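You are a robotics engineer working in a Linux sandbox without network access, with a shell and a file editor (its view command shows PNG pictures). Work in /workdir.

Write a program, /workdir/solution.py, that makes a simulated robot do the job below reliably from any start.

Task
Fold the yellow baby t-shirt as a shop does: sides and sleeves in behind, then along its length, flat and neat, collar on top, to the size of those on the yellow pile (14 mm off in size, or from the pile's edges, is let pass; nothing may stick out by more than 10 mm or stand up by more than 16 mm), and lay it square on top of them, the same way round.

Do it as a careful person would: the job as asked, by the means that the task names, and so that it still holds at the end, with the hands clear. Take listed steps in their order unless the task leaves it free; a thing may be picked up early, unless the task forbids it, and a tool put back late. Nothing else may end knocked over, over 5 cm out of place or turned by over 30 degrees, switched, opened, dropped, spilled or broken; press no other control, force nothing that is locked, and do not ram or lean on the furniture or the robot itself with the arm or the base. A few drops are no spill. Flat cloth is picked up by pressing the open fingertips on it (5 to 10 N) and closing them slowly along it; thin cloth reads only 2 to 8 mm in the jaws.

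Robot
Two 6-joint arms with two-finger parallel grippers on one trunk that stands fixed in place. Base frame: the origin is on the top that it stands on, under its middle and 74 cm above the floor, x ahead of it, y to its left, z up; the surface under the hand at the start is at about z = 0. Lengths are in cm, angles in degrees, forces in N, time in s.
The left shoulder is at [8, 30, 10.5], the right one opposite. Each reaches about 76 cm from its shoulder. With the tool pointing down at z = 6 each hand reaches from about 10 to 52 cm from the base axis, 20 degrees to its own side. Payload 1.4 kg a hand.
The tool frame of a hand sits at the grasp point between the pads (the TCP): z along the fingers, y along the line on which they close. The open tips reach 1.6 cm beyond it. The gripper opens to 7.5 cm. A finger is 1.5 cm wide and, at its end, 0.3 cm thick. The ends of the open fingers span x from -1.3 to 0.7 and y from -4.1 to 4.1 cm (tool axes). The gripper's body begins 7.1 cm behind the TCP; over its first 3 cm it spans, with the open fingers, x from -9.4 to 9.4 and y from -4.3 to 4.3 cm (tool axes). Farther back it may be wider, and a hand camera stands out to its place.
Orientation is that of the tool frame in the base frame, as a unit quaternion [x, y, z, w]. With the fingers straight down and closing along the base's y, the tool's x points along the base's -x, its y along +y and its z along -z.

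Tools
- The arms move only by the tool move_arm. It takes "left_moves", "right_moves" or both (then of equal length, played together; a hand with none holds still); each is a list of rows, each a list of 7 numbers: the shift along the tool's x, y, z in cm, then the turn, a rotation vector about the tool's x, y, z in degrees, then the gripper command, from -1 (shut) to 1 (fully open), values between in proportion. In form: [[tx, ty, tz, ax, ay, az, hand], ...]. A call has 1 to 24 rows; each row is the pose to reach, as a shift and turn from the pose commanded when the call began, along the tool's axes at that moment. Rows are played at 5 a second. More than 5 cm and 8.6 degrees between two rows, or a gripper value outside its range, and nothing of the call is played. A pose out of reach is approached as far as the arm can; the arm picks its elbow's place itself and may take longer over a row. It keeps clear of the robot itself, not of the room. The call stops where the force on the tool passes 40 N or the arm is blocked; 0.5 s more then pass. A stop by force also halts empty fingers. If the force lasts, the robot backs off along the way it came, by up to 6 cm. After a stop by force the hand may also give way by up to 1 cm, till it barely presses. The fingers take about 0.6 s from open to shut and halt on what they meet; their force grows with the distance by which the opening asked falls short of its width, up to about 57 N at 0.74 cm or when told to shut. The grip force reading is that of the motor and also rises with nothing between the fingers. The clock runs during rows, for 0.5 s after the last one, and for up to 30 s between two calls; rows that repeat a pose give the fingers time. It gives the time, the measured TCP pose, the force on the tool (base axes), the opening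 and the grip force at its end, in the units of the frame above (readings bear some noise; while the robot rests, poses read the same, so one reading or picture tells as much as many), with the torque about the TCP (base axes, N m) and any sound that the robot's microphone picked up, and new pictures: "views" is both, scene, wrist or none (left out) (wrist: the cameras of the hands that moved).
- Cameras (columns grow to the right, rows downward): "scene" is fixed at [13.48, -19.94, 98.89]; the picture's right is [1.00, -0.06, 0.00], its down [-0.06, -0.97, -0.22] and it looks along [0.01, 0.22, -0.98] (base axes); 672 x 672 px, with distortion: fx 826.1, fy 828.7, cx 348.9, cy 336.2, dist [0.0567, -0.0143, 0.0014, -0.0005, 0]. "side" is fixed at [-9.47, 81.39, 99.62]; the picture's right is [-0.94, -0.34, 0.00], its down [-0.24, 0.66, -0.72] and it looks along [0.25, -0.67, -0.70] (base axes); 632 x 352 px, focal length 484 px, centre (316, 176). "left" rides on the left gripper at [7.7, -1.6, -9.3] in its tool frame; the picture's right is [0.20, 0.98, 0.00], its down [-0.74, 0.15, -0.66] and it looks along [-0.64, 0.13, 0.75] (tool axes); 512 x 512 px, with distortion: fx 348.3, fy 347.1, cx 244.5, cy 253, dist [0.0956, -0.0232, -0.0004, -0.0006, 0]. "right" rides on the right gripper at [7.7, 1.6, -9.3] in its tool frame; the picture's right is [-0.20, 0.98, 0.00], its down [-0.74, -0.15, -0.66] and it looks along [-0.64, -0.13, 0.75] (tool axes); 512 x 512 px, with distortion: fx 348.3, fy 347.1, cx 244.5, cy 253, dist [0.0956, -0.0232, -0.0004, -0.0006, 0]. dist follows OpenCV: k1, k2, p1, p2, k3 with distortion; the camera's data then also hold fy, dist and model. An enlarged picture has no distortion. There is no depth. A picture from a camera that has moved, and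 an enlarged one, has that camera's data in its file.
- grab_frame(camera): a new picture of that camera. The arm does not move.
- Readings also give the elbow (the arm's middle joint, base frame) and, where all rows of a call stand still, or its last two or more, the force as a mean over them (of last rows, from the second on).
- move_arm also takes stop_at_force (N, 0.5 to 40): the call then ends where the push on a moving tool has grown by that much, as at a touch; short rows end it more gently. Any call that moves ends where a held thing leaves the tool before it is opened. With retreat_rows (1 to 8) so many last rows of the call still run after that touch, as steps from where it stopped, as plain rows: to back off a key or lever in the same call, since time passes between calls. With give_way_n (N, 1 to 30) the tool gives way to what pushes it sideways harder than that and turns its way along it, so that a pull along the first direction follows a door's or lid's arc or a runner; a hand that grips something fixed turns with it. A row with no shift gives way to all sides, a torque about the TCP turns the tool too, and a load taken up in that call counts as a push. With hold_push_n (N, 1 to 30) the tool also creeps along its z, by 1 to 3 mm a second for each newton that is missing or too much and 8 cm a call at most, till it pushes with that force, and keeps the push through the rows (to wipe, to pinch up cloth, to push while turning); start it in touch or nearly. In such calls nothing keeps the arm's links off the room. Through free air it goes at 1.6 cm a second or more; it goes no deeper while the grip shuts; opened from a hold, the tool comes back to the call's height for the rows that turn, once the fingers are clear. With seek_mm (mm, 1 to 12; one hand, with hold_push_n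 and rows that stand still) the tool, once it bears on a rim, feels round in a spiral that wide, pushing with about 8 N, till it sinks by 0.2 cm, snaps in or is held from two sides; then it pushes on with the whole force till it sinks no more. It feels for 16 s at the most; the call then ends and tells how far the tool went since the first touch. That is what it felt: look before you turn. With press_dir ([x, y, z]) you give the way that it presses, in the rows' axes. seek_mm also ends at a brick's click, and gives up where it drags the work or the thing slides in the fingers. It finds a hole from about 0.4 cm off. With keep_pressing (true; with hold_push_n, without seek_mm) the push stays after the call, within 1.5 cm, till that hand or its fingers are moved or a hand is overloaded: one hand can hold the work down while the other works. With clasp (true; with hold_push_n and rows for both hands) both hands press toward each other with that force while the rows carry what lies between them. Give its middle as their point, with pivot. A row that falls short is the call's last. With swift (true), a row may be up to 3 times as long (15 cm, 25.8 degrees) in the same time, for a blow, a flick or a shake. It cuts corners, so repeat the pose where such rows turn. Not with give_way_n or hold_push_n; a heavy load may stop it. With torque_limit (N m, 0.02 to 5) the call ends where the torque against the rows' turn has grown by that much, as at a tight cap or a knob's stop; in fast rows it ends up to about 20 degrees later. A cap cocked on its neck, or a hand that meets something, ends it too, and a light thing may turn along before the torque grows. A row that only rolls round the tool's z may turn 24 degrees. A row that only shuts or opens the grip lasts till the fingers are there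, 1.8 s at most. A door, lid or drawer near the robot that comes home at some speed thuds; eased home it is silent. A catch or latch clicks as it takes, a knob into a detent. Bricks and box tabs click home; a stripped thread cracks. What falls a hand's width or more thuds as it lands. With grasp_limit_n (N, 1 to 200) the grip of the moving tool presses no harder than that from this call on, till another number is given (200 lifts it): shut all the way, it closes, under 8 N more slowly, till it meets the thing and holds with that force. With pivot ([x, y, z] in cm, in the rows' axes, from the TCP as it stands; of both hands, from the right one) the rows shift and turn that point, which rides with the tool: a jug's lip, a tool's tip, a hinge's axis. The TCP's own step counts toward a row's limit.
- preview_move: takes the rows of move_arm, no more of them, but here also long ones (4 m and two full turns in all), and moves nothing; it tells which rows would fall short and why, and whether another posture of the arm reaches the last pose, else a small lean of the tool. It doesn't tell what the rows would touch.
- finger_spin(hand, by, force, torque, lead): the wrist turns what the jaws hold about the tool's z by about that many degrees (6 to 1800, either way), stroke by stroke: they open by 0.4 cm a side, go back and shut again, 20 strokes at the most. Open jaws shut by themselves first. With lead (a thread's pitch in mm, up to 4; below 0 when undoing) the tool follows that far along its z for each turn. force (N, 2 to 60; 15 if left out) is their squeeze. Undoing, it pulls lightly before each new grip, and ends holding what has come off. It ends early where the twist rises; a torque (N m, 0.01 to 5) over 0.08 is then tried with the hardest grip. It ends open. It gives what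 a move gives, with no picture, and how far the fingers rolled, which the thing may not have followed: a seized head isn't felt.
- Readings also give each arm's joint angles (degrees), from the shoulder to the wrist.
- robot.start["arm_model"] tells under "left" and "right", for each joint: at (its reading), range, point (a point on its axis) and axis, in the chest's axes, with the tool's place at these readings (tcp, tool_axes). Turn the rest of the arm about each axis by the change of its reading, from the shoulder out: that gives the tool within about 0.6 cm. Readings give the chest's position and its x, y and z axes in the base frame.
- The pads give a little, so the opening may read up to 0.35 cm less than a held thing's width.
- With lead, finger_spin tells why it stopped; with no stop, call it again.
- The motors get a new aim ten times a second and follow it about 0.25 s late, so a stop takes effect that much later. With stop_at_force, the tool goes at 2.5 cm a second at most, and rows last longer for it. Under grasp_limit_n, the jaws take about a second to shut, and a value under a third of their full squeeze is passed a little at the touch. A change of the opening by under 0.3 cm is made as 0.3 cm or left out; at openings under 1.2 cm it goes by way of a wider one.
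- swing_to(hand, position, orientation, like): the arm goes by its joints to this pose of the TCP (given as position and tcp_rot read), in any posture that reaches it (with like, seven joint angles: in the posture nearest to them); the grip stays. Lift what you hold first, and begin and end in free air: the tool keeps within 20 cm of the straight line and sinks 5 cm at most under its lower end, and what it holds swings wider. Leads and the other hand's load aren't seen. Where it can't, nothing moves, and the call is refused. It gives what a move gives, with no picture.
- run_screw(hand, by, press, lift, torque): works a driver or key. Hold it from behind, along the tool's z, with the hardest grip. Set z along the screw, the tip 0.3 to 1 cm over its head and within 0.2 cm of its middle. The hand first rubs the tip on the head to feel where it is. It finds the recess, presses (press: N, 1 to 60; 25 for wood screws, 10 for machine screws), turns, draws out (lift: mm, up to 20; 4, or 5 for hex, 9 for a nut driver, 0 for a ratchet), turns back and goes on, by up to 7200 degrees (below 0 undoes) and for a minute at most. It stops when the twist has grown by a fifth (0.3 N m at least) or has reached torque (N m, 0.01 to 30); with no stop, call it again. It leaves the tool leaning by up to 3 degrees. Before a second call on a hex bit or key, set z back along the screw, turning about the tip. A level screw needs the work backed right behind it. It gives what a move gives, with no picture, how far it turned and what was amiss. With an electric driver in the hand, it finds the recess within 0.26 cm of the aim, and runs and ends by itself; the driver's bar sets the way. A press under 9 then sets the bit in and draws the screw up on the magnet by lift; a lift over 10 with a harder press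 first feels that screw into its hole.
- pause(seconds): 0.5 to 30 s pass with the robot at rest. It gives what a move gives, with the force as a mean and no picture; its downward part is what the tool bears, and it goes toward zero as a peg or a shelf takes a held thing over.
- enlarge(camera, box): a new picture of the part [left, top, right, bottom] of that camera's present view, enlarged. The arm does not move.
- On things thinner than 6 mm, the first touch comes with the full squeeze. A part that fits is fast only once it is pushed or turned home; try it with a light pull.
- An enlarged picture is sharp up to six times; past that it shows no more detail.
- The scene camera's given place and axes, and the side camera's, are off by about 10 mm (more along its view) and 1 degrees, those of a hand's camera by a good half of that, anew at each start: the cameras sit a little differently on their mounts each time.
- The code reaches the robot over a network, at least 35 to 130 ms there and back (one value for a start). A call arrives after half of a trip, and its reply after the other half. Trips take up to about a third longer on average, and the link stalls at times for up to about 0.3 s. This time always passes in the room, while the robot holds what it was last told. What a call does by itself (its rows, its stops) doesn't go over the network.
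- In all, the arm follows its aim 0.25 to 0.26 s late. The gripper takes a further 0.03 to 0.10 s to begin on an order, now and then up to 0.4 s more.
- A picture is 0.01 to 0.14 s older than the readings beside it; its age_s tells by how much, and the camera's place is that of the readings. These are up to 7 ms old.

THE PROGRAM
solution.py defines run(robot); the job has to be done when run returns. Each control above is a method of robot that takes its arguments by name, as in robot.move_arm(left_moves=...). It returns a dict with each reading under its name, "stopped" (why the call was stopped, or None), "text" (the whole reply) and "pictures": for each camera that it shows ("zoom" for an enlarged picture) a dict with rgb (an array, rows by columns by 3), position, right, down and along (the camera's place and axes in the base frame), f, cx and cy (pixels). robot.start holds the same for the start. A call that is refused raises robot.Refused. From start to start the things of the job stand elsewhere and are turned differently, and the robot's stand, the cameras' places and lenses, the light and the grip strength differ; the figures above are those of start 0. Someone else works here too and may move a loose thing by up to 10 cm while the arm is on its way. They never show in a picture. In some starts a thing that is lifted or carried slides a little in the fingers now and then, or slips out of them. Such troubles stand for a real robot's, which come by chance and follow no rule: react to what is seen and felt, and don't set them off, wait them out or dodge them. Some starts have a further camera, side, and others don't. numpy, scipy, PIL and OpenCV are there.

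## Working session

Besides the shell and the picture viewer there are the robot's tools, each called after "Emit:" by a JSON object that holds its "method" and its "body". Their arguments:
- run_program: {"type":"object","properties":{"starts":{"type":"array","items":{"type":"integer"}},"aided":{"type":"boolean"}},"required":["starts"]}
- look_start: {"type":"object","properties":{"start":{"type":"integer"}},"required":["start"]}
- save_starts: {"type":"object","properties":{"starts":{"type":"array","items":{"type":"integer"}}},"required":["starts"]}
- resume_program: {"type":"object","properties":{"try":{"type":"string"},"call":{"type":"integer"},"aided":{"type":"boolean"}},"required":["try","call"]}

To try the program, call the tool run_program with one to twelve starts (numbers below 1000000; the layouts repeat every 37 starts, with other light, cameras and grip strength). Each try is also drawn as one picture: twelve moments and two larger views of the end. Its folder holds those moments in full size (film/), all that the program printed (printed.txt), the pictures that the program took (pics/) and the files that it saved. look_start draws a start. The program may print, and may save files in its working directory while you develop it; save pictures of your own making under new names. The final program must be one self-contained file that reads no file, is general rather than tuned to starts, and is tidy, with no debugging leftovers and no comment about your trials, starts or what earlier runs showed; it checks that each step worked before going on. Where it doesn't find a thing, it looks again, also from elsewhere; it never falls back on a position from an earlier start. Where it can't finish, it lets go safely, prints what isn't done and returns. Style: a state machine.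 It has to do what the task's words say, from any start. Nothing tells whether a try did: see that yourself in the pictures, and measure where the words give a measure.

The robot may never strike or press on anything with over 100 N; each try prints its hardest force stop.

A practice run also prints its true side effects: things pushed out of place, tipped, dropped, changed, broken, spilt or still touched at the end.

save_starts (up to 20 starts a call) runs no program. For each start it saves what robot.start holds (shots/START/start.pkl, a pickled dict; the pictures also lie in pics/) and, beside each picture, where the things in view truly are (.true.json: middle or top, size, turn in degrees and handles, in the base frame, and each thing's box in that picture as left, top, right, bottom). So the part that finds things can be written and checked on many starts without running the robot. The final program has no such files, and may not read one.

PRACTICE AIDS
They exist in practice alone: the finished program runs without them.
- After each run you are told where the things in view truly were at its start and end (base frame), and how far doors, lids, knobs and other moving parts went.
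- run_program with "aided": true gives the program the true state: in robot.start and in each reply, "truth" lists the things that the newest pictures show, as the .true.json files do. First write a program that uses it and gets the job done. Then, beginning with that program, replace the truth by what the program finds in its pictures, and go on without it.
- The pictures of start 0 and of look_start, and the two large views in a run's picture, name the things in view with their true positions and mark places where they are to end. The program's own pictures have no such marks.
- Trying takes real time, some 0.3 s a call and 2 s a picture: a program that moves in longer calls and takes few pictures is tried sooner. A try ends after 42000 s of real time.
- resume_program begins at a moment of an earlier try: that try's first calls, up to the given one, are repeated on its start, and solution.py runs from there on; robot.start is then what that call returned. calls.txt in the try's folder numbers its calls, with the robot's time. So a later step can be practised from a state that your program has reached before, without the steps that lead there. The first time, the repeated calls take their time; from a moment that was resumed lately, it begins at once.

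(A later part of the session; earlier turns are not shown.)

View /workdir/tmp/a.jpg

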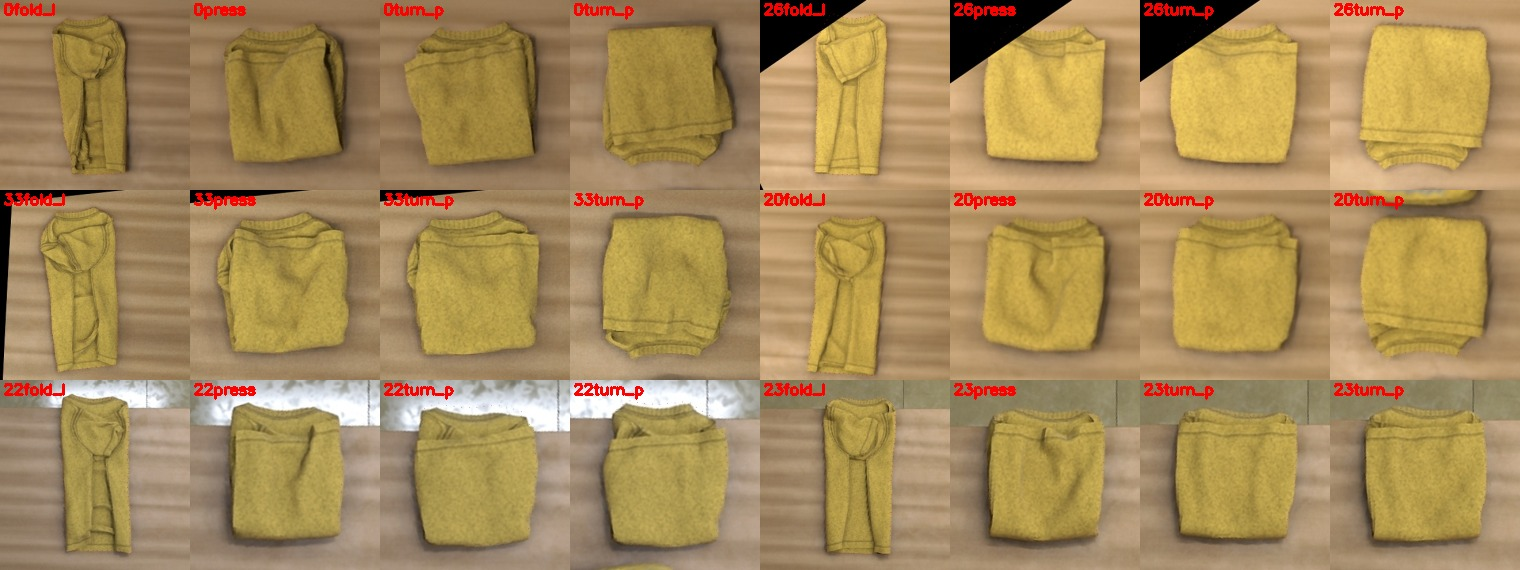

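```bash
cd /workdir; ls; wc -l src/*; ls runs | tail -12
```

```text
dev
pics
runs
shots
solution.py
src
start0
tmp
      0 src/__pycache__
    332 src/hands.py
      6 src/head.txt
    573 src/job.py
    466 src/motion.py
    455 src/vision.py
   1832 total
115_start27
115_start28
115_start33
115_start36
116_start0
116_start20
116_start22
116_start23
116_start26
116_start28
116_start31
116_start33wc: src/__pycache__: Is a directory
```

```bash
cd /workdir; cat src/job.py
```

```text
from hands import *

# ---------------------------------------------------------------- the job

SHIRT_LENGTH = 33.8
FLAT = Pattern(("hem", (0, 0), (12.5, 0)), ("side", (12.5, 0), (12.9, 19.7)), ("sleeve", (12.9, 19.7), (16.3, 19.3)),
               ("sleeve", (16.3, 19.3), (20.1, 25.2)), ("sleeve", (20.1, 25.2), (13.2, 29.6)),
               ("shoulder", (13.2, 29.6), (6.2, 32.1)), ("collar", (6.2, 32.1), (4.4, SHIRT_LENGTH)),
               ("collar", (4.4, SHIRT_LENGTH), (0, 32.8)))
BODY_ONLY = Pattern(("hem", (0, 0), (12.5, 0)), ("side", (12.5, 0), (12.8, 14)))
STRIP = Pattern(("hem", (0, 0), (8, 0)), ("side", (8, 0), (8, 31)), ("shoulder", (8, 31), (6.2, 32.1)),
                ("collar", (6.2, 32.1), (4.4, SHIRT_LENGTH)), ("collar", (4.4, SHIRT_LENGTH), (0, 32.8)))
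FOLDED = Pattern(("crease", (0, -8.3), (6.5, -8.1)), ("side", (6.9, -7.4), (7.8, 5.6)),
                 ("shoulder", (7.6, 5.9), (4.4, 8.3)), ("neck", (4.4, 8.3), (0, 7.3)))
BODY_EDGES = ("hem", "side", "shoulder", "collar")
PRINT_PLACE = (.6, -4.4)
PACKET_HALF, PACKET_HEIGHT = PILE_HALF + (0, .2), 2
SIDE_CREASE, HALF_WIDTH, TAPER, HEM_SHORT, HEM_HALF, HEM_LEAN = 9.2, 7.2, 3, 2.8, 5, 55
HEM_SCOOPS = ((28, 0), (30, -12))
NEAR = np.arange(-30, 31, 10)
PATS = [(across * (-1) ** row, along) for row, along in enumerate((0, -3.3, -6.3, 3, 5.5)) for across in (2.7, -2.7)]
TOP_PATS = [(across * (-1) ** row, along) for row, along in enumerate((-1, -4, -7, 2, 5)) for across in (2.4, -2.4)]
# Holding the hem: (x, height, firmness, speed) until the shirt hangs still, then (x from the hem's place, ...) to lay it.
HEM_RISE = ((37.5, 22, HOLD, 16), (45.5, 37, LOOSE, 16), (45.5, 36.9, LOOSE, .2), (53.5, 37, LOOSE, 8), (53.5, 36.9, LOOSE, .1))
HEM_FALL = ((32, 29.5, LOOSE, 8), (21.5, 19, HOLD, 8), (12, 9, HOLD, 12), (5.3, 3.2, HOLD, 12))
SIDE_PATS = [(6.8, along) for along in (17, 22, 27)] + [(0, 27), (0, 23)] + [(-6.8, along) for along in (27, 22, 17)]
GRIP_BELOW, GRIP_DEPTH, ALL_LAYERS, END_SLOPE, REST, SINK, AHEAD, ONWARD = 5, 2.5, .45, 16, 1.2, .8, 10, -.5
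SEARCH_PLACES = [(x, y) for x in (22, 40) for y in (0, 22, -22)]
# The state that looks again after each state that ran into trouble.
LOOK_AGAIN = {"spread": "look_over", "turn_over": "look_over", "draw_sleeves": "look_over", "fold_side": "check_sides",
              "tuck_hem": "check_sides", "press_sides": "check_sides", "fold_length": "check_length",
              "stack": "check_stack"}
MOST_VISITS, MOST_FRESH_STARTS, MOST_TROUBLES_IN_A_STATE = 60, 5, 3


class Spoiled(Trouble):
    """The folding has to begin anew."""


def folded_shirt(shapes, within=1):
    """The frame of a shop-folded shirt on top of a pile, and the share of its outline that shows."""
    found = [(0, None)]
    for shape in shapes[:3]:
        shape = shape.top()
        duck = shape.print_frame()
        if duck is None or shape.area > 400:
            continue
        for turn in (0, 90, 180, 270):
            frame = FOLDED.fit(shape, duck.angle + turn + np.arange(-40, 41, 10))
            share = FOLDED.share(shape, frame, within=within)
            if distance(frame.local(duck.origin), PRINT_PLACE) < 1 + within and share > .75:
                found.append((share * np.mean(~look_up(shape.hidden, frame.point(*FOLDED.points.T))), frame))
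    return max(found, key=lambda f: f[0])[::-1]


def reach_across(frame):
    """Half the extent of a pile along y."""
    return np.abs([frame.left[1], frame.up[1]]) @ PILE_HALF


class Job(Hands):
    """Each state looks, acts and returns the next state; None ends the job."""

    def __init__(self, robot):
        super().__init__(robot)
        self.home = self.place = self.edge = self.shape = self.frame = self.pile_view = self.flared = None
        self.fold_order, self.sides_folded, self.half_length = HANDS, 0, PILE_HALF[1]
        self.strokes = self.tucks = self.layings = self.fresh_starts = 0
        self.toward_robot = self.just_spread = self.doubtful = self.pile_moved = self.stacked = False
        self.visits, self.troubles = Counter(), Counter()

    def work(self):
        state = self.learn_arms
        while state:
            state = self.step(state)

    def step(self, state):
        """Run one state. After trouble let go and look again; if that does not help, begin anew or give up."""
        name = state.__name__
        self.visits[name] += 1
        if self.visits[name] > MOST_VISITS:
            return self.give_up
        try:
            return state()
        except Trouble as trouble:
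            print(f"{name}: {trouble}")
            self.log("TROUBLE", trouble)
            self.troubles[name] += 1
            self.recover()
            if not isinstance(trouble, Spoiled) and self.troubles[name] <= MOST_TROUBLES_IN_A_STATE:
                return getattr(self, LOOK_AGAIN.get(name, name))
            return self.give_up if self.place is None or name in ("put_back", "finish") else self.start_over

    def recover(self):
        for place in (self.shape.centre if self.shape else (27, 0), (27, 0)):
            try:
                return self.set_down(place)
            except Trouble as trouble:
                print(f"letting go: {trouble}")

    @property
    def loaded(self):
        return self.pile_top > PILE_HEIGHT

    # -------- finding things

    def find_pile(self):
        """Look for the pile from above, and with the hands' cameras if too little of it shows."""
        self.park()
        shapes = Map([self.scene()], self.pile_top - .4).shapes()
        frame, shown = folded_shirt(shapes, 1.8 if self.loaded else 1)
        if shown < .7:
            blobs = [s.centre for s in shapes if abs(s.centre[1]) > 15]
            guesses = [f.origin for f in (frame, self.pile) if f] + sorted(blobs, key=lambda b: -abs(b[1]))[:1]
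            frame = self.search_pile(guesses + [np.array([25, y]) for y in (48, -48, 32, -32)])
        if self.home is None:
            self.home = frame
        elif not self.pile_moved and distance(frame.origin, self.pile.origin) > 3:
            self.home = Frame(self.home.origin + frame.origin - self.pile.origin,
                              self.home.angle + frame.angle - self.pile.angle)
        self.pile, self.pile_moved = frame, False

    def search_pile(self, guesses):
        for point in guesses:
            for _ in range(3):
                shapes = Map([self.overlook(point)], self.pile_top - .4).shapes()
                frame, _ = folded_shirt(shapes, 1.8 if self.loaded else 1)
                near = [s.centre for s in shapes if distance(s.centre, point) < 20]
                if frame and distance(frame.origin, point) < 3.5:
                    return frame
                if not near:
                    break
                point = frame.origin if frame else near[0]
        raise Trouble("the pile is not found")

    def find_shirt(self, height=CLOTH_HEIGHT):
        """Look from above, and with the hands' cameras wherever the shirt goes out of that picture."""
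        self.park()
        table = Map([self.scene().blank(self.pile, PILE_HALF + 1.2, PILE_HEIGHT)], height)
        looked = [self.pile.origin]
        while len(looked) < 6:
            shape = next(iter(table.shapes()), None)
            places = SEARCH_PLACES if shape is None else (shape.outline + 3 * shape.outward)[~shape.seen]
            places = np.array([p for p in places if p[0] > 12 and min(distance(p, q) for q in looked) > 11])
            if len(places) < (1 if shape is None else 8):
                break
            near = np.linalg.norm(places[:, None] - places, axis=-1) < 10
            looked.append(places[near[np.argmax(near.sum(1))]].mean(0))
            view = self.overlook(looked[-1]).blank(self.pile, PILE_HALF + 2, PILE_HEIGHT)
            table.add(view if shape is None else register(view, at(looked[-1], 0), shape, 22, 3)[0])
        if not table.shapes():
            raise Trouble("the shirt is not found")
        return table.shapes()[0]

    def from_above(self, height, beside=None, half=None):
        """The outline of the pile's top as a hand's camera sees it from straight above."""
        view = self.overlook(self.pile.origin)
        if beside is not None:
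            view.blank(beside, half + .8, 0)
        shapes = [s for s in Map([view], height).shapes() if distance(s.centre, self.pile.origin) < 8]
        if not shapes:
            raise Trouble("the pile is not where it was")
        return shapes[0]

    def beside_pile(self):
        """Cloth that lies or hangs well off the pile."""
        self.park()
        return Map([self.scene().blank(self.pile, PILE_HALF + 2.5, PILE_HEIGHT + 3)], 1).shapes()

    def find_packet(self, tolerance=1.4):
        """The frame in the middle of the folded shirt, and its half sizes; a pile next to it hides its crease."""
        self.shape = self.find_shirt(PACKET_HEIGHT - .5)
        self.frame, half = self.shape.box(self.frame.angle, 40)
        self.log("NOTE K", (2 * half).round(1), round(self.frame.angle))
        if abs(self.pile.origin[1]) < 15:
            self.frame, half[1] = self.frame.shifted(0, half[1] - self.half_length), self.half_length
        self.half_length = half[1]
        if 2 * np.abs(half - PACKET_HALF).max() > tolerance:
            raise Spoiled("the folded shirt measures {:.1f} by {:.1f} cm".format(*2 * half))
        return self.frame, half

    def drag_pile(self, target, turn=0):
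        """Slide the bare pile, by a way that keeps clear of the arms' feet, and look where it has got to."""
        pile, self.pile = self.pile, None
        (x, y), way = pile.origin, [pile.origin, target]
        if abs(y) > 15 > abs(target[1]):
            way[1:1] = np.array([(max(x, 24), np.clip(y, -38, 38)), (24, 26 * np.sign(y)), (18, 11 * np.sign(y))]
                                if target[0] < 23 else [(target[0] + 1, np.clip(y, -23, 23))])
        elif distance(*way) < abs(turn) / 3:
            way[1:1] = [target + (0, np.sign(self.home.origin[1]) * np.clip(abs(turn) / 4, 4, 10))]
        way[-1] = target + 1.5 * unit(target - way[-2])
        try:
            self.drag(way, PILE_HEIGHT - 1, 1.5 * turn)
        finally:
            self.pile = Frame(target, pile.angle + turn)
            self.pile_moved = True
        self.find_pile()

    # -------- states

    def learn_arms(self):
        """Find out how far each hand truly is from where it is read."""
        for hand in HANDS:
            if self.arm[hand] is self.model[hand]:
                self.calibrate(hand)
        return self.survey

    def survey(self):
        """Find the pile and choose where the shirt is to lie face down, making room for its sleeves."""
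        self.find_pile()
        self.toward_robot = self.home.up[0] < 0
        side = np.sign(self.pile.origin[1])
        room = abs(self.pile.origin[1]) - reach_across(self.pile)
        if room < 22:
            self.drag_pile(self.pile.origin + [0, side * (23.5 - room)])
            return self.survey
        self.park()
        edge = Map([self.scene()], 0).far_edge()
        self.edge, self.farthest = min(edge, 50), FARTHEST_X + 10 * (edge < 52)
        self.place = Frame((np.clip(self.edge - SHIRT_LENGTH + .8, 10, 12), side * min(room - 23.5, 0)), 0)
        return self.look_over

    def look_over(self):
        """Tell whether the shirt lies flat on its face, or with its hem straight and free, or neither."""
        shape = self.shape = self.find_shirt()
        frame = self.frame = FLAT.fit(shape, NEAR, BODY_EDGES)
        hem, side, shoulder, collar = (min(FLAT.share(shape, frame, (edge,), sign, 1.5) for sign in (1, -1))
                                       for edge in BODY_EDGES)
        sleeves = {h: shape.reach(frame, SIDE[h], 15, 32) for h in HANDS}
        if shape.area > 780: self.log("NOTE flat", np.round([hem, side, shoulder, collar], 1), np.round(list(sleeves.values()), 1), round(shape.area))
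        if shape.print_frame() is None and min(hem, side) > .7 and shape.area > 750:
            collar_flat = collar > .55 or frame.point(0, SHIRT_LENGTH)[0] > self.edge + 2
            if collar_flat and self.strokes and shoulder > .6 and min(sleeves.values()) > 19.8 - 1.2 * self.strokes:
                self.fold_order, self.sides_folded, self.tucks = sorted(HANDS, key=sleeves.get), 0, 0
                return self.fold_side
            if collar_flat and self.strokes < 2 and min(sleeves.values()) > 13.3:
                return self.draw_sleeves
            if self.layings < 3:
                return self.turn_over
        frame = self.frame = BODY_ONLY.fit(shape, 180 + NEAR)
        share, corners = BODY_ONLY.share(shape, frame), shape.gaps(frame.point(np.array([12.2, -12.2]), np.zeros(2)))
        if shape.area > 420: self.log("NOTE rect", round(share, 2), corners.round(1))
        if self.just_spread and (share < .78 or corners.max() > 5):
            self.doubtful = True
        return self.turn_over if shape.area > 420 and share > .9 and corners.max() < 2.1 else self.spread

    def hang(self, hand, half, jaws):
        """Stops that hold a cuff up until the shirt hangs still, and then lay it down toward the robot."""
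        y, stop = self.place.origin[1] + half * SIDE[hand], min(self.edge, 45) - 23
        path = [Stop((stop + 14, y, 31), jaws, LOOSE), Stop((stop + 28, y, 30), jaws, LOOSE, speed=14),
                Stop((stop + 28, y, 29.9), jaws, LOOSE, speed=.2),
                Stop((stop + 13.8, y, 13), jaws, HOLD, speed=14), Stop((stop + 2.5, y, 3), jaws, HOLD, speed=14),
                Stop((stop, y, 1.3), jaws, HOLD, (0, -15 * SIDE[hand]), speed=12)]
        return path + leaving(path[-1], np.array([0, SIDE[hand]]))

    def hanging(self, corners):
        """The paths, grips and final jaws' lines for hanging the shirt from two corners, the left hand's first."""
        paths, grips, jaws = {}, {}, {}
        for hand, (_, corner, end, side) in zip(HANDS, corners):
            grip = grips[hand] = Grip(corner + 1.3 * end, side, 2.2)
            jaws[hand] = grip.jaws + wrap(-90 * SIDE[hand] - grip.jaws)
            aloft = self.hang(hand, 18.2, jaws[hand])
            paths[hand] = grip.approach() + [
                Stop(at(grip.held, 5), grip.jaws, HOLD),
                Stop(at((grip.held + aloft[0].tip[:2]) / 2, 15), (grip.jaws + jaws[hand]) / 2, LOOSE)] + aloft
        return paths, grips, jaws

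    def spread(self):
        """Lift the shirt by its cuffs and lay it out face up, hem away from the robot; turn it first if need be.

        Where the corners taken last were not the cuffs, another one is tried, and gently.
        """
        shape, doubtful = self.shape, self.doubtful
        front = shape.print_frame() or Frame(shape.centre, 180)
        pairs = shape.fresh_pairs() if doubtful else [shape.both_cuffs(front, 1.5 if self.just_spread else 4)[::-1]]
        askew = [wrap(90 - bearing(left[1] - right[1])) for left, right in pairs]
        self.doubtful = self.just_spread = False
        for pair, turn in zip(pairs, askew):
< truncated lines 279-295 >
...: self.hang(h, half, jaws[h]) for h in HANDS})
        self.let_go(plan, 2.5)
        return self.look_over

    def turn_over(self):
        """Lift the shirt by its hem and lay it face down, drawing it toward the robot."""
        shape, body, grips, paths = self.shape, self.frame, {}, {}
        self.just_spread, self.layings, self.strokes = False, self.layings + 1, 0
        hem = np.array([shape.edge(body.point(across, 6), -body.up) for across in np.arange(-13, 13.1, .2)])
        straight = hem[np.abs(body.local(hem)[:, 1]) < .8]
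        for hand in HANDS:
            end = straight[np.argmax(SIDE[hand] * straight[:, 1])] - 1.3 * body.side(hand) * body.left
            grips[hand] = Grip(shape.edge(end + 3 * body.up, -body.up), body.up)
        half = distance(grips["left"].point, grips["right"].point) / 2 + 1.3
        for hand, grip in grips.items():
            across, jaws = SIDE[hand] * half, grip.jaws + wrap(-body.angle, 180)
            x, y = self.place.point(across, 0)
            paths[hand] = grip.approach() + [Stop(at(grip.held + body.up, 7), grip.jaws, HOLD, speed=16)] + [
                Stop((start + ahead, y, height), jaws, firm, speed=speed)
                for start, part in ((min(x - 12, 0), HEM_RISE), (x, HEM_FALL)) for ahead, height, firm, speed in part]
            paths[hand].append(Stop((x + 2.3, y - .3 * SIDE[hand], 1.2), jaws, HOLD, (10, 0), 10))
            paths[hand] += leaving(paths[hand][-1], -1.9 * self.place.up)
        self.let_go(self.take(paths, grips, shape))
        return self.look_over

    def draw_sleeves(self):
        """Stroke both sleeves outward at once, which draws them and the shoulders flat."""
        frame, paths = self.frame, {}
        cloth = frame.local(GRID[self.shape.mask])
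        for hand in HANDS:
            out, jaws = SIDE[hand] * cloth[:, 0] * (cloth[:, 1] > 17), frame.angle + 20 * SIDE[hand]
            across, along = cloth[out > max(out.max() - 3.5, 12.9)].mean(0)
            start = frame.point(SIDE[hand] * min(max(abs(across) - 1.5, 14.3), out.max() - 1), along)
            end = frame.point(SIDE[hand] * 18.8, 23.8)
            paths[hand] = [Stop(at(start, 8), jaws), Stop(at(start, 3.5), jaws, TOUCH, speed=14),
                           Stop(at(start, -.5), jaws, TOUCH, speed=8), Stop(at(end, -.5), jaws, TOUCH, speed=5),
                           Stop(at(end, 7), jaws, HOLD)]
        self.strokes += 1
        plan = self.plan(paths)
        self.play(plan, 1, opening=2.6)
        self.confirm(self.shape)
        self.play(plan)
        return self.look_over

    def fold_side(self):
        """Fold one side and its sleeve onto the back, by the cuff; the crease runs a little inward toward the hem."""
        hand, frame, crease = self.fold_order[self.sides_folded], self.frame, SIDE_CREASE
        if self.sides_folded:
            crease += np.clip(HALF_WIDTH - self.shape.reach(frame, -SIDE[hand], 16, 28), -1, 1)
        cuff = self.shape.farthest(SIDE[hand] * frame.left)
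        across, along = frame.local(cuff)
        target = frame.point(2 * SIDE[hand] * crease - across, along + TAPER)
        self.fold_over(hand, cuff, target, -SIDE[hand] * frame.left, self.shape, -3.3 * frame.up)
        return self.check_sides

    def check_sides(self):
        """Tell by the shirt's width how many sides are folded, and measure how far those reach."""
        shape = self.shape = self.find_shirt(.7)
        width = shape.reach(self.frame, 1, 14, 40) + shape.reach(self.frame, -1, 14, 40)
        self.sides_folded = int(width < 33) + int(width < 22)
        if not self.sides_folded:
            return self.look_over
        if self.sides_folded == 1:
            self.frame = FLAT.fit(shape, NEAR, BODY_EDGES, SIDE[self.fold_order[1]])
        else:
            self.frame = STRIP.fit(shape, NEAR, stretch=.2)
        for hand in self.fold_order[:self.sides_folded]:
            self.log("NOTE", hand[0], np.round([shape.reach(self.frame, SIDE[hand], a, a + 5) for a in (0, 8, 16, 21, 26)], 1))
            hem, upper = (shape.reach(self.frame, SIDE[hand], *part) for part in ((-3, 8), (14, 31)))
            flared = hem > max(8.3, upper + 1)
            if (hem < 4.5 or not 6 < upper < 10 or flared and self.tucks > 3
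                    or np.ptp(shape.outline @ self.frame.up) < SHIRT_LENGTH - 2.5):
                raise Spoiled(f"the {hand} side is not folded straight")
            if flared:
                self.flared = hand
                return self.tuck_hem
        return self.fold_side if self.sides_folded == 1 else self.press_sides

    def tuck_hem(self):
        """Turn in a corner of the hem that has not followed its side."""
        hand, frame, shape = self.flared, self.frame, self.shape
        out, low = SIDE[hand] * frame.left, shape.outline[frame.local(shape.outline)[:, 1] < 8]
        corner = low[np.argmax(low @ (out - .5 * frame.up))]
        self.tucks += 1
        self.fold_over(hand, shape.edge(corner + 1.2 * frame.up - 4 * out, out), frame.point(1.5 * SIDE[hand], 1.4), -out, shape)
        return self.check_sides

    def press_sides(self):
        """Pat the side folds and the sleeves down, so that they keep their place."""
        self.pat(self.frame, SIDE_PATS, 0, 2.6)
        return self.fold_length

    def fold_length(self):
        """Take the hem by both sides and lay it on the shoulders."""
        shape = self.shape = self.find_shirt(.7)
        strip = STRIP.fit(shape, NEAR, stretch=.2)
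        top, ways = strip.local(shape.outline)[:, 1].max(), []
        self.frame = strip.shifted(0, top - PILE_HALF[1])
        for lean, skew in HEM_SCOOPS:
            grips, paths = side_scoops(shape, strip, 2, 1.8, lean, skew), {}
            half = distance(grips["left"].shut, grips["right"].shut) / 2
            for hand, grip in grips.items():
                end, inward = strip.point(SIDE[hand] * min(half, HEM_HALF), top - HEM_SHORT - 2), -SIDE[hand] * strip.left
                paths[hand] = grip.approach(2.5) + [Stop(at(grip.shut, 1), grip.jaws, STEADY, grip.lean, speed=9)]
                paths[hand] += arc(grip.shut, end, grip.jaws, .6, 2.6, lean=HEM_LEAN * inward, roll=180 * SIDE[hand])
                paths[hand] += leaving(paths[hand][-1], -2.2 * inward)
            plan = self.plan_grips(paths, grips, 3)
            self.log("hem", lean, skew, round(plan.cost), round(plan.clash, 1))
            ways.append((plan.cost + abs(skew) + 100 * max(plan.clash, 0), paths, grips))
        cost, paths, grips = min(ways, key=lambda way: way[0])
        if cost > 90:
            start = strip.point(0, 20)
            self.drag([start, start + np.clip((13, 0) - strip.origin, -4, 4)], .2, -strip.angle)
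            return self.check_sides
        self.let_go(self.take(paths, grips, shape, thin=False))
        return self.check_length

    def check_length(self):
        """Tell whether the hem has been folded over."""
        self.shape = self.find_shirt(.7)
        return self.check_sides if np.ptp(self.shape.outline @ self.frame.up) > SHIRT_LENGTH - 3 else self.press

    def press(self):
        """Pat the folds down."""
        self.pat(self.find_packet(2.6)[0], PATS, 0, WIDE)
        return self.turn_packet

    def stations(self):
        """Where the folded shirt and the pile are to lie, in line and crease to crease, for turning it over."""
        side = np.sign(self.home.origin[1])
        if self.toward_robot:
            nearer = np.clip(44 - self.edge, 0, 1.5)
            return Frame((37 - nearer, -6 * side), 0), Frame((17 - nearer, 0), 180)
        return Frame((17.5, 0), 180), Frame((37.5, 0), 0)

    def turn_packet(self):
        """Slide the folded shirt to its station."""
        packet, goal = self.find_packet()[0], self.stations()[0]
        turn = wrap(goal.angle - packet.angle)
        if abs(turn) < 6 and distance(packet.origin, goal.origin) < 2:
            return self.fetch_pile
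        if abs(turn) > 100:
            turn, goal = turn / 2, Frame((28, 0), 0)
        self.drag([packet.origin, goal.origin], .2, 1.05 * turn)
        self.frame = Frame(goal.origin, packet.angle + turn)
        return self.turn_packet

    def fetch_pile(self):
        """Slide the pile to its station."""
        self.find_pile()
        goal = self.stations()[1]
        turn = wrap(goal.angle - self.pile.angle)
        if distance(self.pile.origin, goal.origin) < 2 and abs(turn) < 10:
            return self.stack
        self.drag_pile(goal.origin, turn)
        return self.fetch_pile

    def stack(self):
        """Lift the folded shirt by its shoulders and hem together, and turn it over onto the pile."""
        packet, half = self.find_packet()
        self.pile_view = FOLDED.fit(self.from_above(PILE_HEIGHT - .6, packet, half), self.pile.angle + np.arange(-5, 6, 5))
        self.log("NOTE V", self.pile.local(self.pile_view.origin).round(1), round(wrap(self.pile_view.angle - self.pile.angle), 1))
        if distance(self.pile_view.origin, self.pile.origin) > 3:
            return self.fetch_pile
        self.park()
        goal = self.pile.shifted(0, ONWARD, 180)
        depth, paths = GRIP_DEPTH + .6 * self.troubles["stack"], {}
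        grips = side_scoops(self.shape, packet, half[1] - GRIP_BELOW, depth, SCOOP_LEAN, FLIP_SKEW, ALL_LAYERS)
        slopes = [90 - SCOOP_LEAN, 15 if self.toward_robot else -10, -END_SLOPE]
        for hand, grip in grips.items():
            across, along = packet.local(grip.shut)
            drop, top = along + half[1], PILE_HEIGHT + REST
            lift = [(packet, drop * heading(raised) + [-half[1], 1], raised, 12) for raised in (0, 30, 60)]
            carry = [(packet, (-half[1] + 1, top + drop), 90, 12), (goal, (half[1] - .5, top + drop), 90, 10)]
            lay = [(goal, drop * heading(raised) + [half[1], top - SINK * np.sin(np.radians(raised))], min(raised + AHEAD, 180), 7)
                   for raised in (100, 120, 140, 160, 180)]
            paths[hand] = grip.approach(2.5) + [
                tipped(frame, across, *place, raised, np.interp(raised, [0, 90, 180], slopes), speed)
                for frame, place, raised, speed in lift + carry + lay]
            paths[hand] += leaving(paths[hand][-1], -3.5 * unit(paths[hand][-1].lean))
        plan = self.take(paths, grips, self.shape, thin=False)
        self.pile_top = PILE_HEIGHT + PACKET_HEIGHT
        self.let_go(plan, 2.2)
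        return self.check_stack

    def check_stack(self):
        """Tell whether the shirt is on the pile or has not been lifted."""
        if self.loaded and self.beside_pile():
            raise Spoiled("the shirt has not all come onto the pile")
        return self.smooth if self.loaded else self.turn_packet

    def smooth(self):
        """Draw the front smooth and pat it down."""
        self.stretch(self.pile, [(0, along) for along in (3, 0, -3.5, -6.5)], PILE_HEIGHT + .2)
        self.pat(self.pile, TOP_PATS, PILE_HEIGHT + .1, WIDE)
        return self.square_up

    def square_up(self):
        """Measure the shirt against the pile under it."""
        self.park()
        shape = self.from_above(PILE_HEIGHT + 1.2)
        frame, duck = Frame(self.pile_view.origin, self.pile.angle), shape.print_frame()
        over = np.abs(frame.local(shape.outline[shape.seen])).max(0) - PILE_HALF
        self.log("NOTE Q", *[f(frame.local(shape.outline[shape.seen]), 0).round(1) for f in (np.min, np.max)], duck and frame.local(duck.origin).round(1))
        if duck is None or over.max() > 1.9:
            raise Spoiled("the shirt does not lie square on the pile")
        self.stacked = True
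        return self.put_back

    def put_back(self):
        """Push the pile back to its place, one push at a time."""
        if self.pile_moved:
            reckoned = self.pile
            self.find_pile()
            self.log("NOTE B", reckoned.local(self.pile.origin).round(1), round(wrap(self.pile.angle - reckoned.angle)))
            if self.loaded and distance(self.pile.origin, reckoned.origin) < 2.5 and abs(wrap(self.pile.angle - reckoned.angle)) < 15:
                self.pile = Frame((self.pile.origin + reckoned.origin) / 2, reckoned.angle)
        off = max(distance(self.pile.origin, self.home.origin) / 5, abs(wrap(self.home.angle - self.pile.angle)) / 30)
        self.park()
        pile, self.pile = self.pile, None
        try:
            for push in first_pushes(pile, self.home) if off > .5 else ():
                self.pile_moved = True
                if reached := self.push(*push):
                    pile = reached
                    return self.put_back
        finally:
            self.pile = pile
        if off > .9:
            raise Trouble("the pile cannot be pushed to its place")
        return self.finish if self.stacked else self.survey

    def finish(self):
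        """Hold the hands clear."""
        self.go({h: [Stop(CLEAR * [1, SIDE[h], 1])] for h in HANDS}, opening=WIDE)

    def start_over(self):
        """Clear the table for folding the shirt anew."""
        self.fresh_starts += 1
        if self.fresh_starts > MOST_FRESH_STARTS:
            return self.give_up
        self.troubles.clear()
        self.just_spread, self.doubtful = False, True
        if self.loaded:
            return self.take_off
        return self.put_back if abs(self.pile.origin[1]) < 15 else self.survey

    def take_off(self):
        """Pinch the shirt, lift it off the pile and set it down out of the pile's way."""
        hand, beside = "left" if self.home.origin[1] < 0 else "right", self.beside_pile()
        spot, floor = (beside[0].centre, 0) if beside else (self.pile.origin, PILE_HEIGHT + .5)
        grip, end = Grip(spot, heading(90), 1), np.array([max(self.stations()[0].origin[0], 21), 14 * SIDE[hand]])
        path = [stop.shifted((0, 0, floor)) for stop in grip.approach()]
        path += [Stop(at(spot, 33), grip.jaws, LOOSE, speed=12), Stop(at(end, 33), grip.jaws, LOOSE, speed=12),
                 Stop(at(end, 32.9), grip.jaws, LOOSE, speed=.1), Stop(at(end, 6), grip.jaws, LOOSE, speed=12)]
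        plan = self.plan_grips({hand: path + leaving(path[-1], np.array([0, SIDE[hand]]))}, {hand: grip}, 3)
        self.play(plan, 3, opening=grip.opening)
        self.pinch({hand: grip})
        self.let_go(plan, 4)
        if not self.beside_pile():
            raise Trouble("the shirt is still on the pile")
        self.pile_top = PILE_HEIGHT
        return self.put_back

    def give_up(self):
        """Put the pile back if that can be done, and say what is left."""
        try:
            for _ in range(6 if self.home else 0):
                if self.put_back() != self.put_back:
                    break
            self.finish()
        except Trouble as trouble:
            print(f"Not done: the pile may be out of its place ({trouble}).")
        if not self.stacked:
            print("Not done: the shirt does not lie folded and square on the pile.")


def run(robot):
    Job(robot).work()
```

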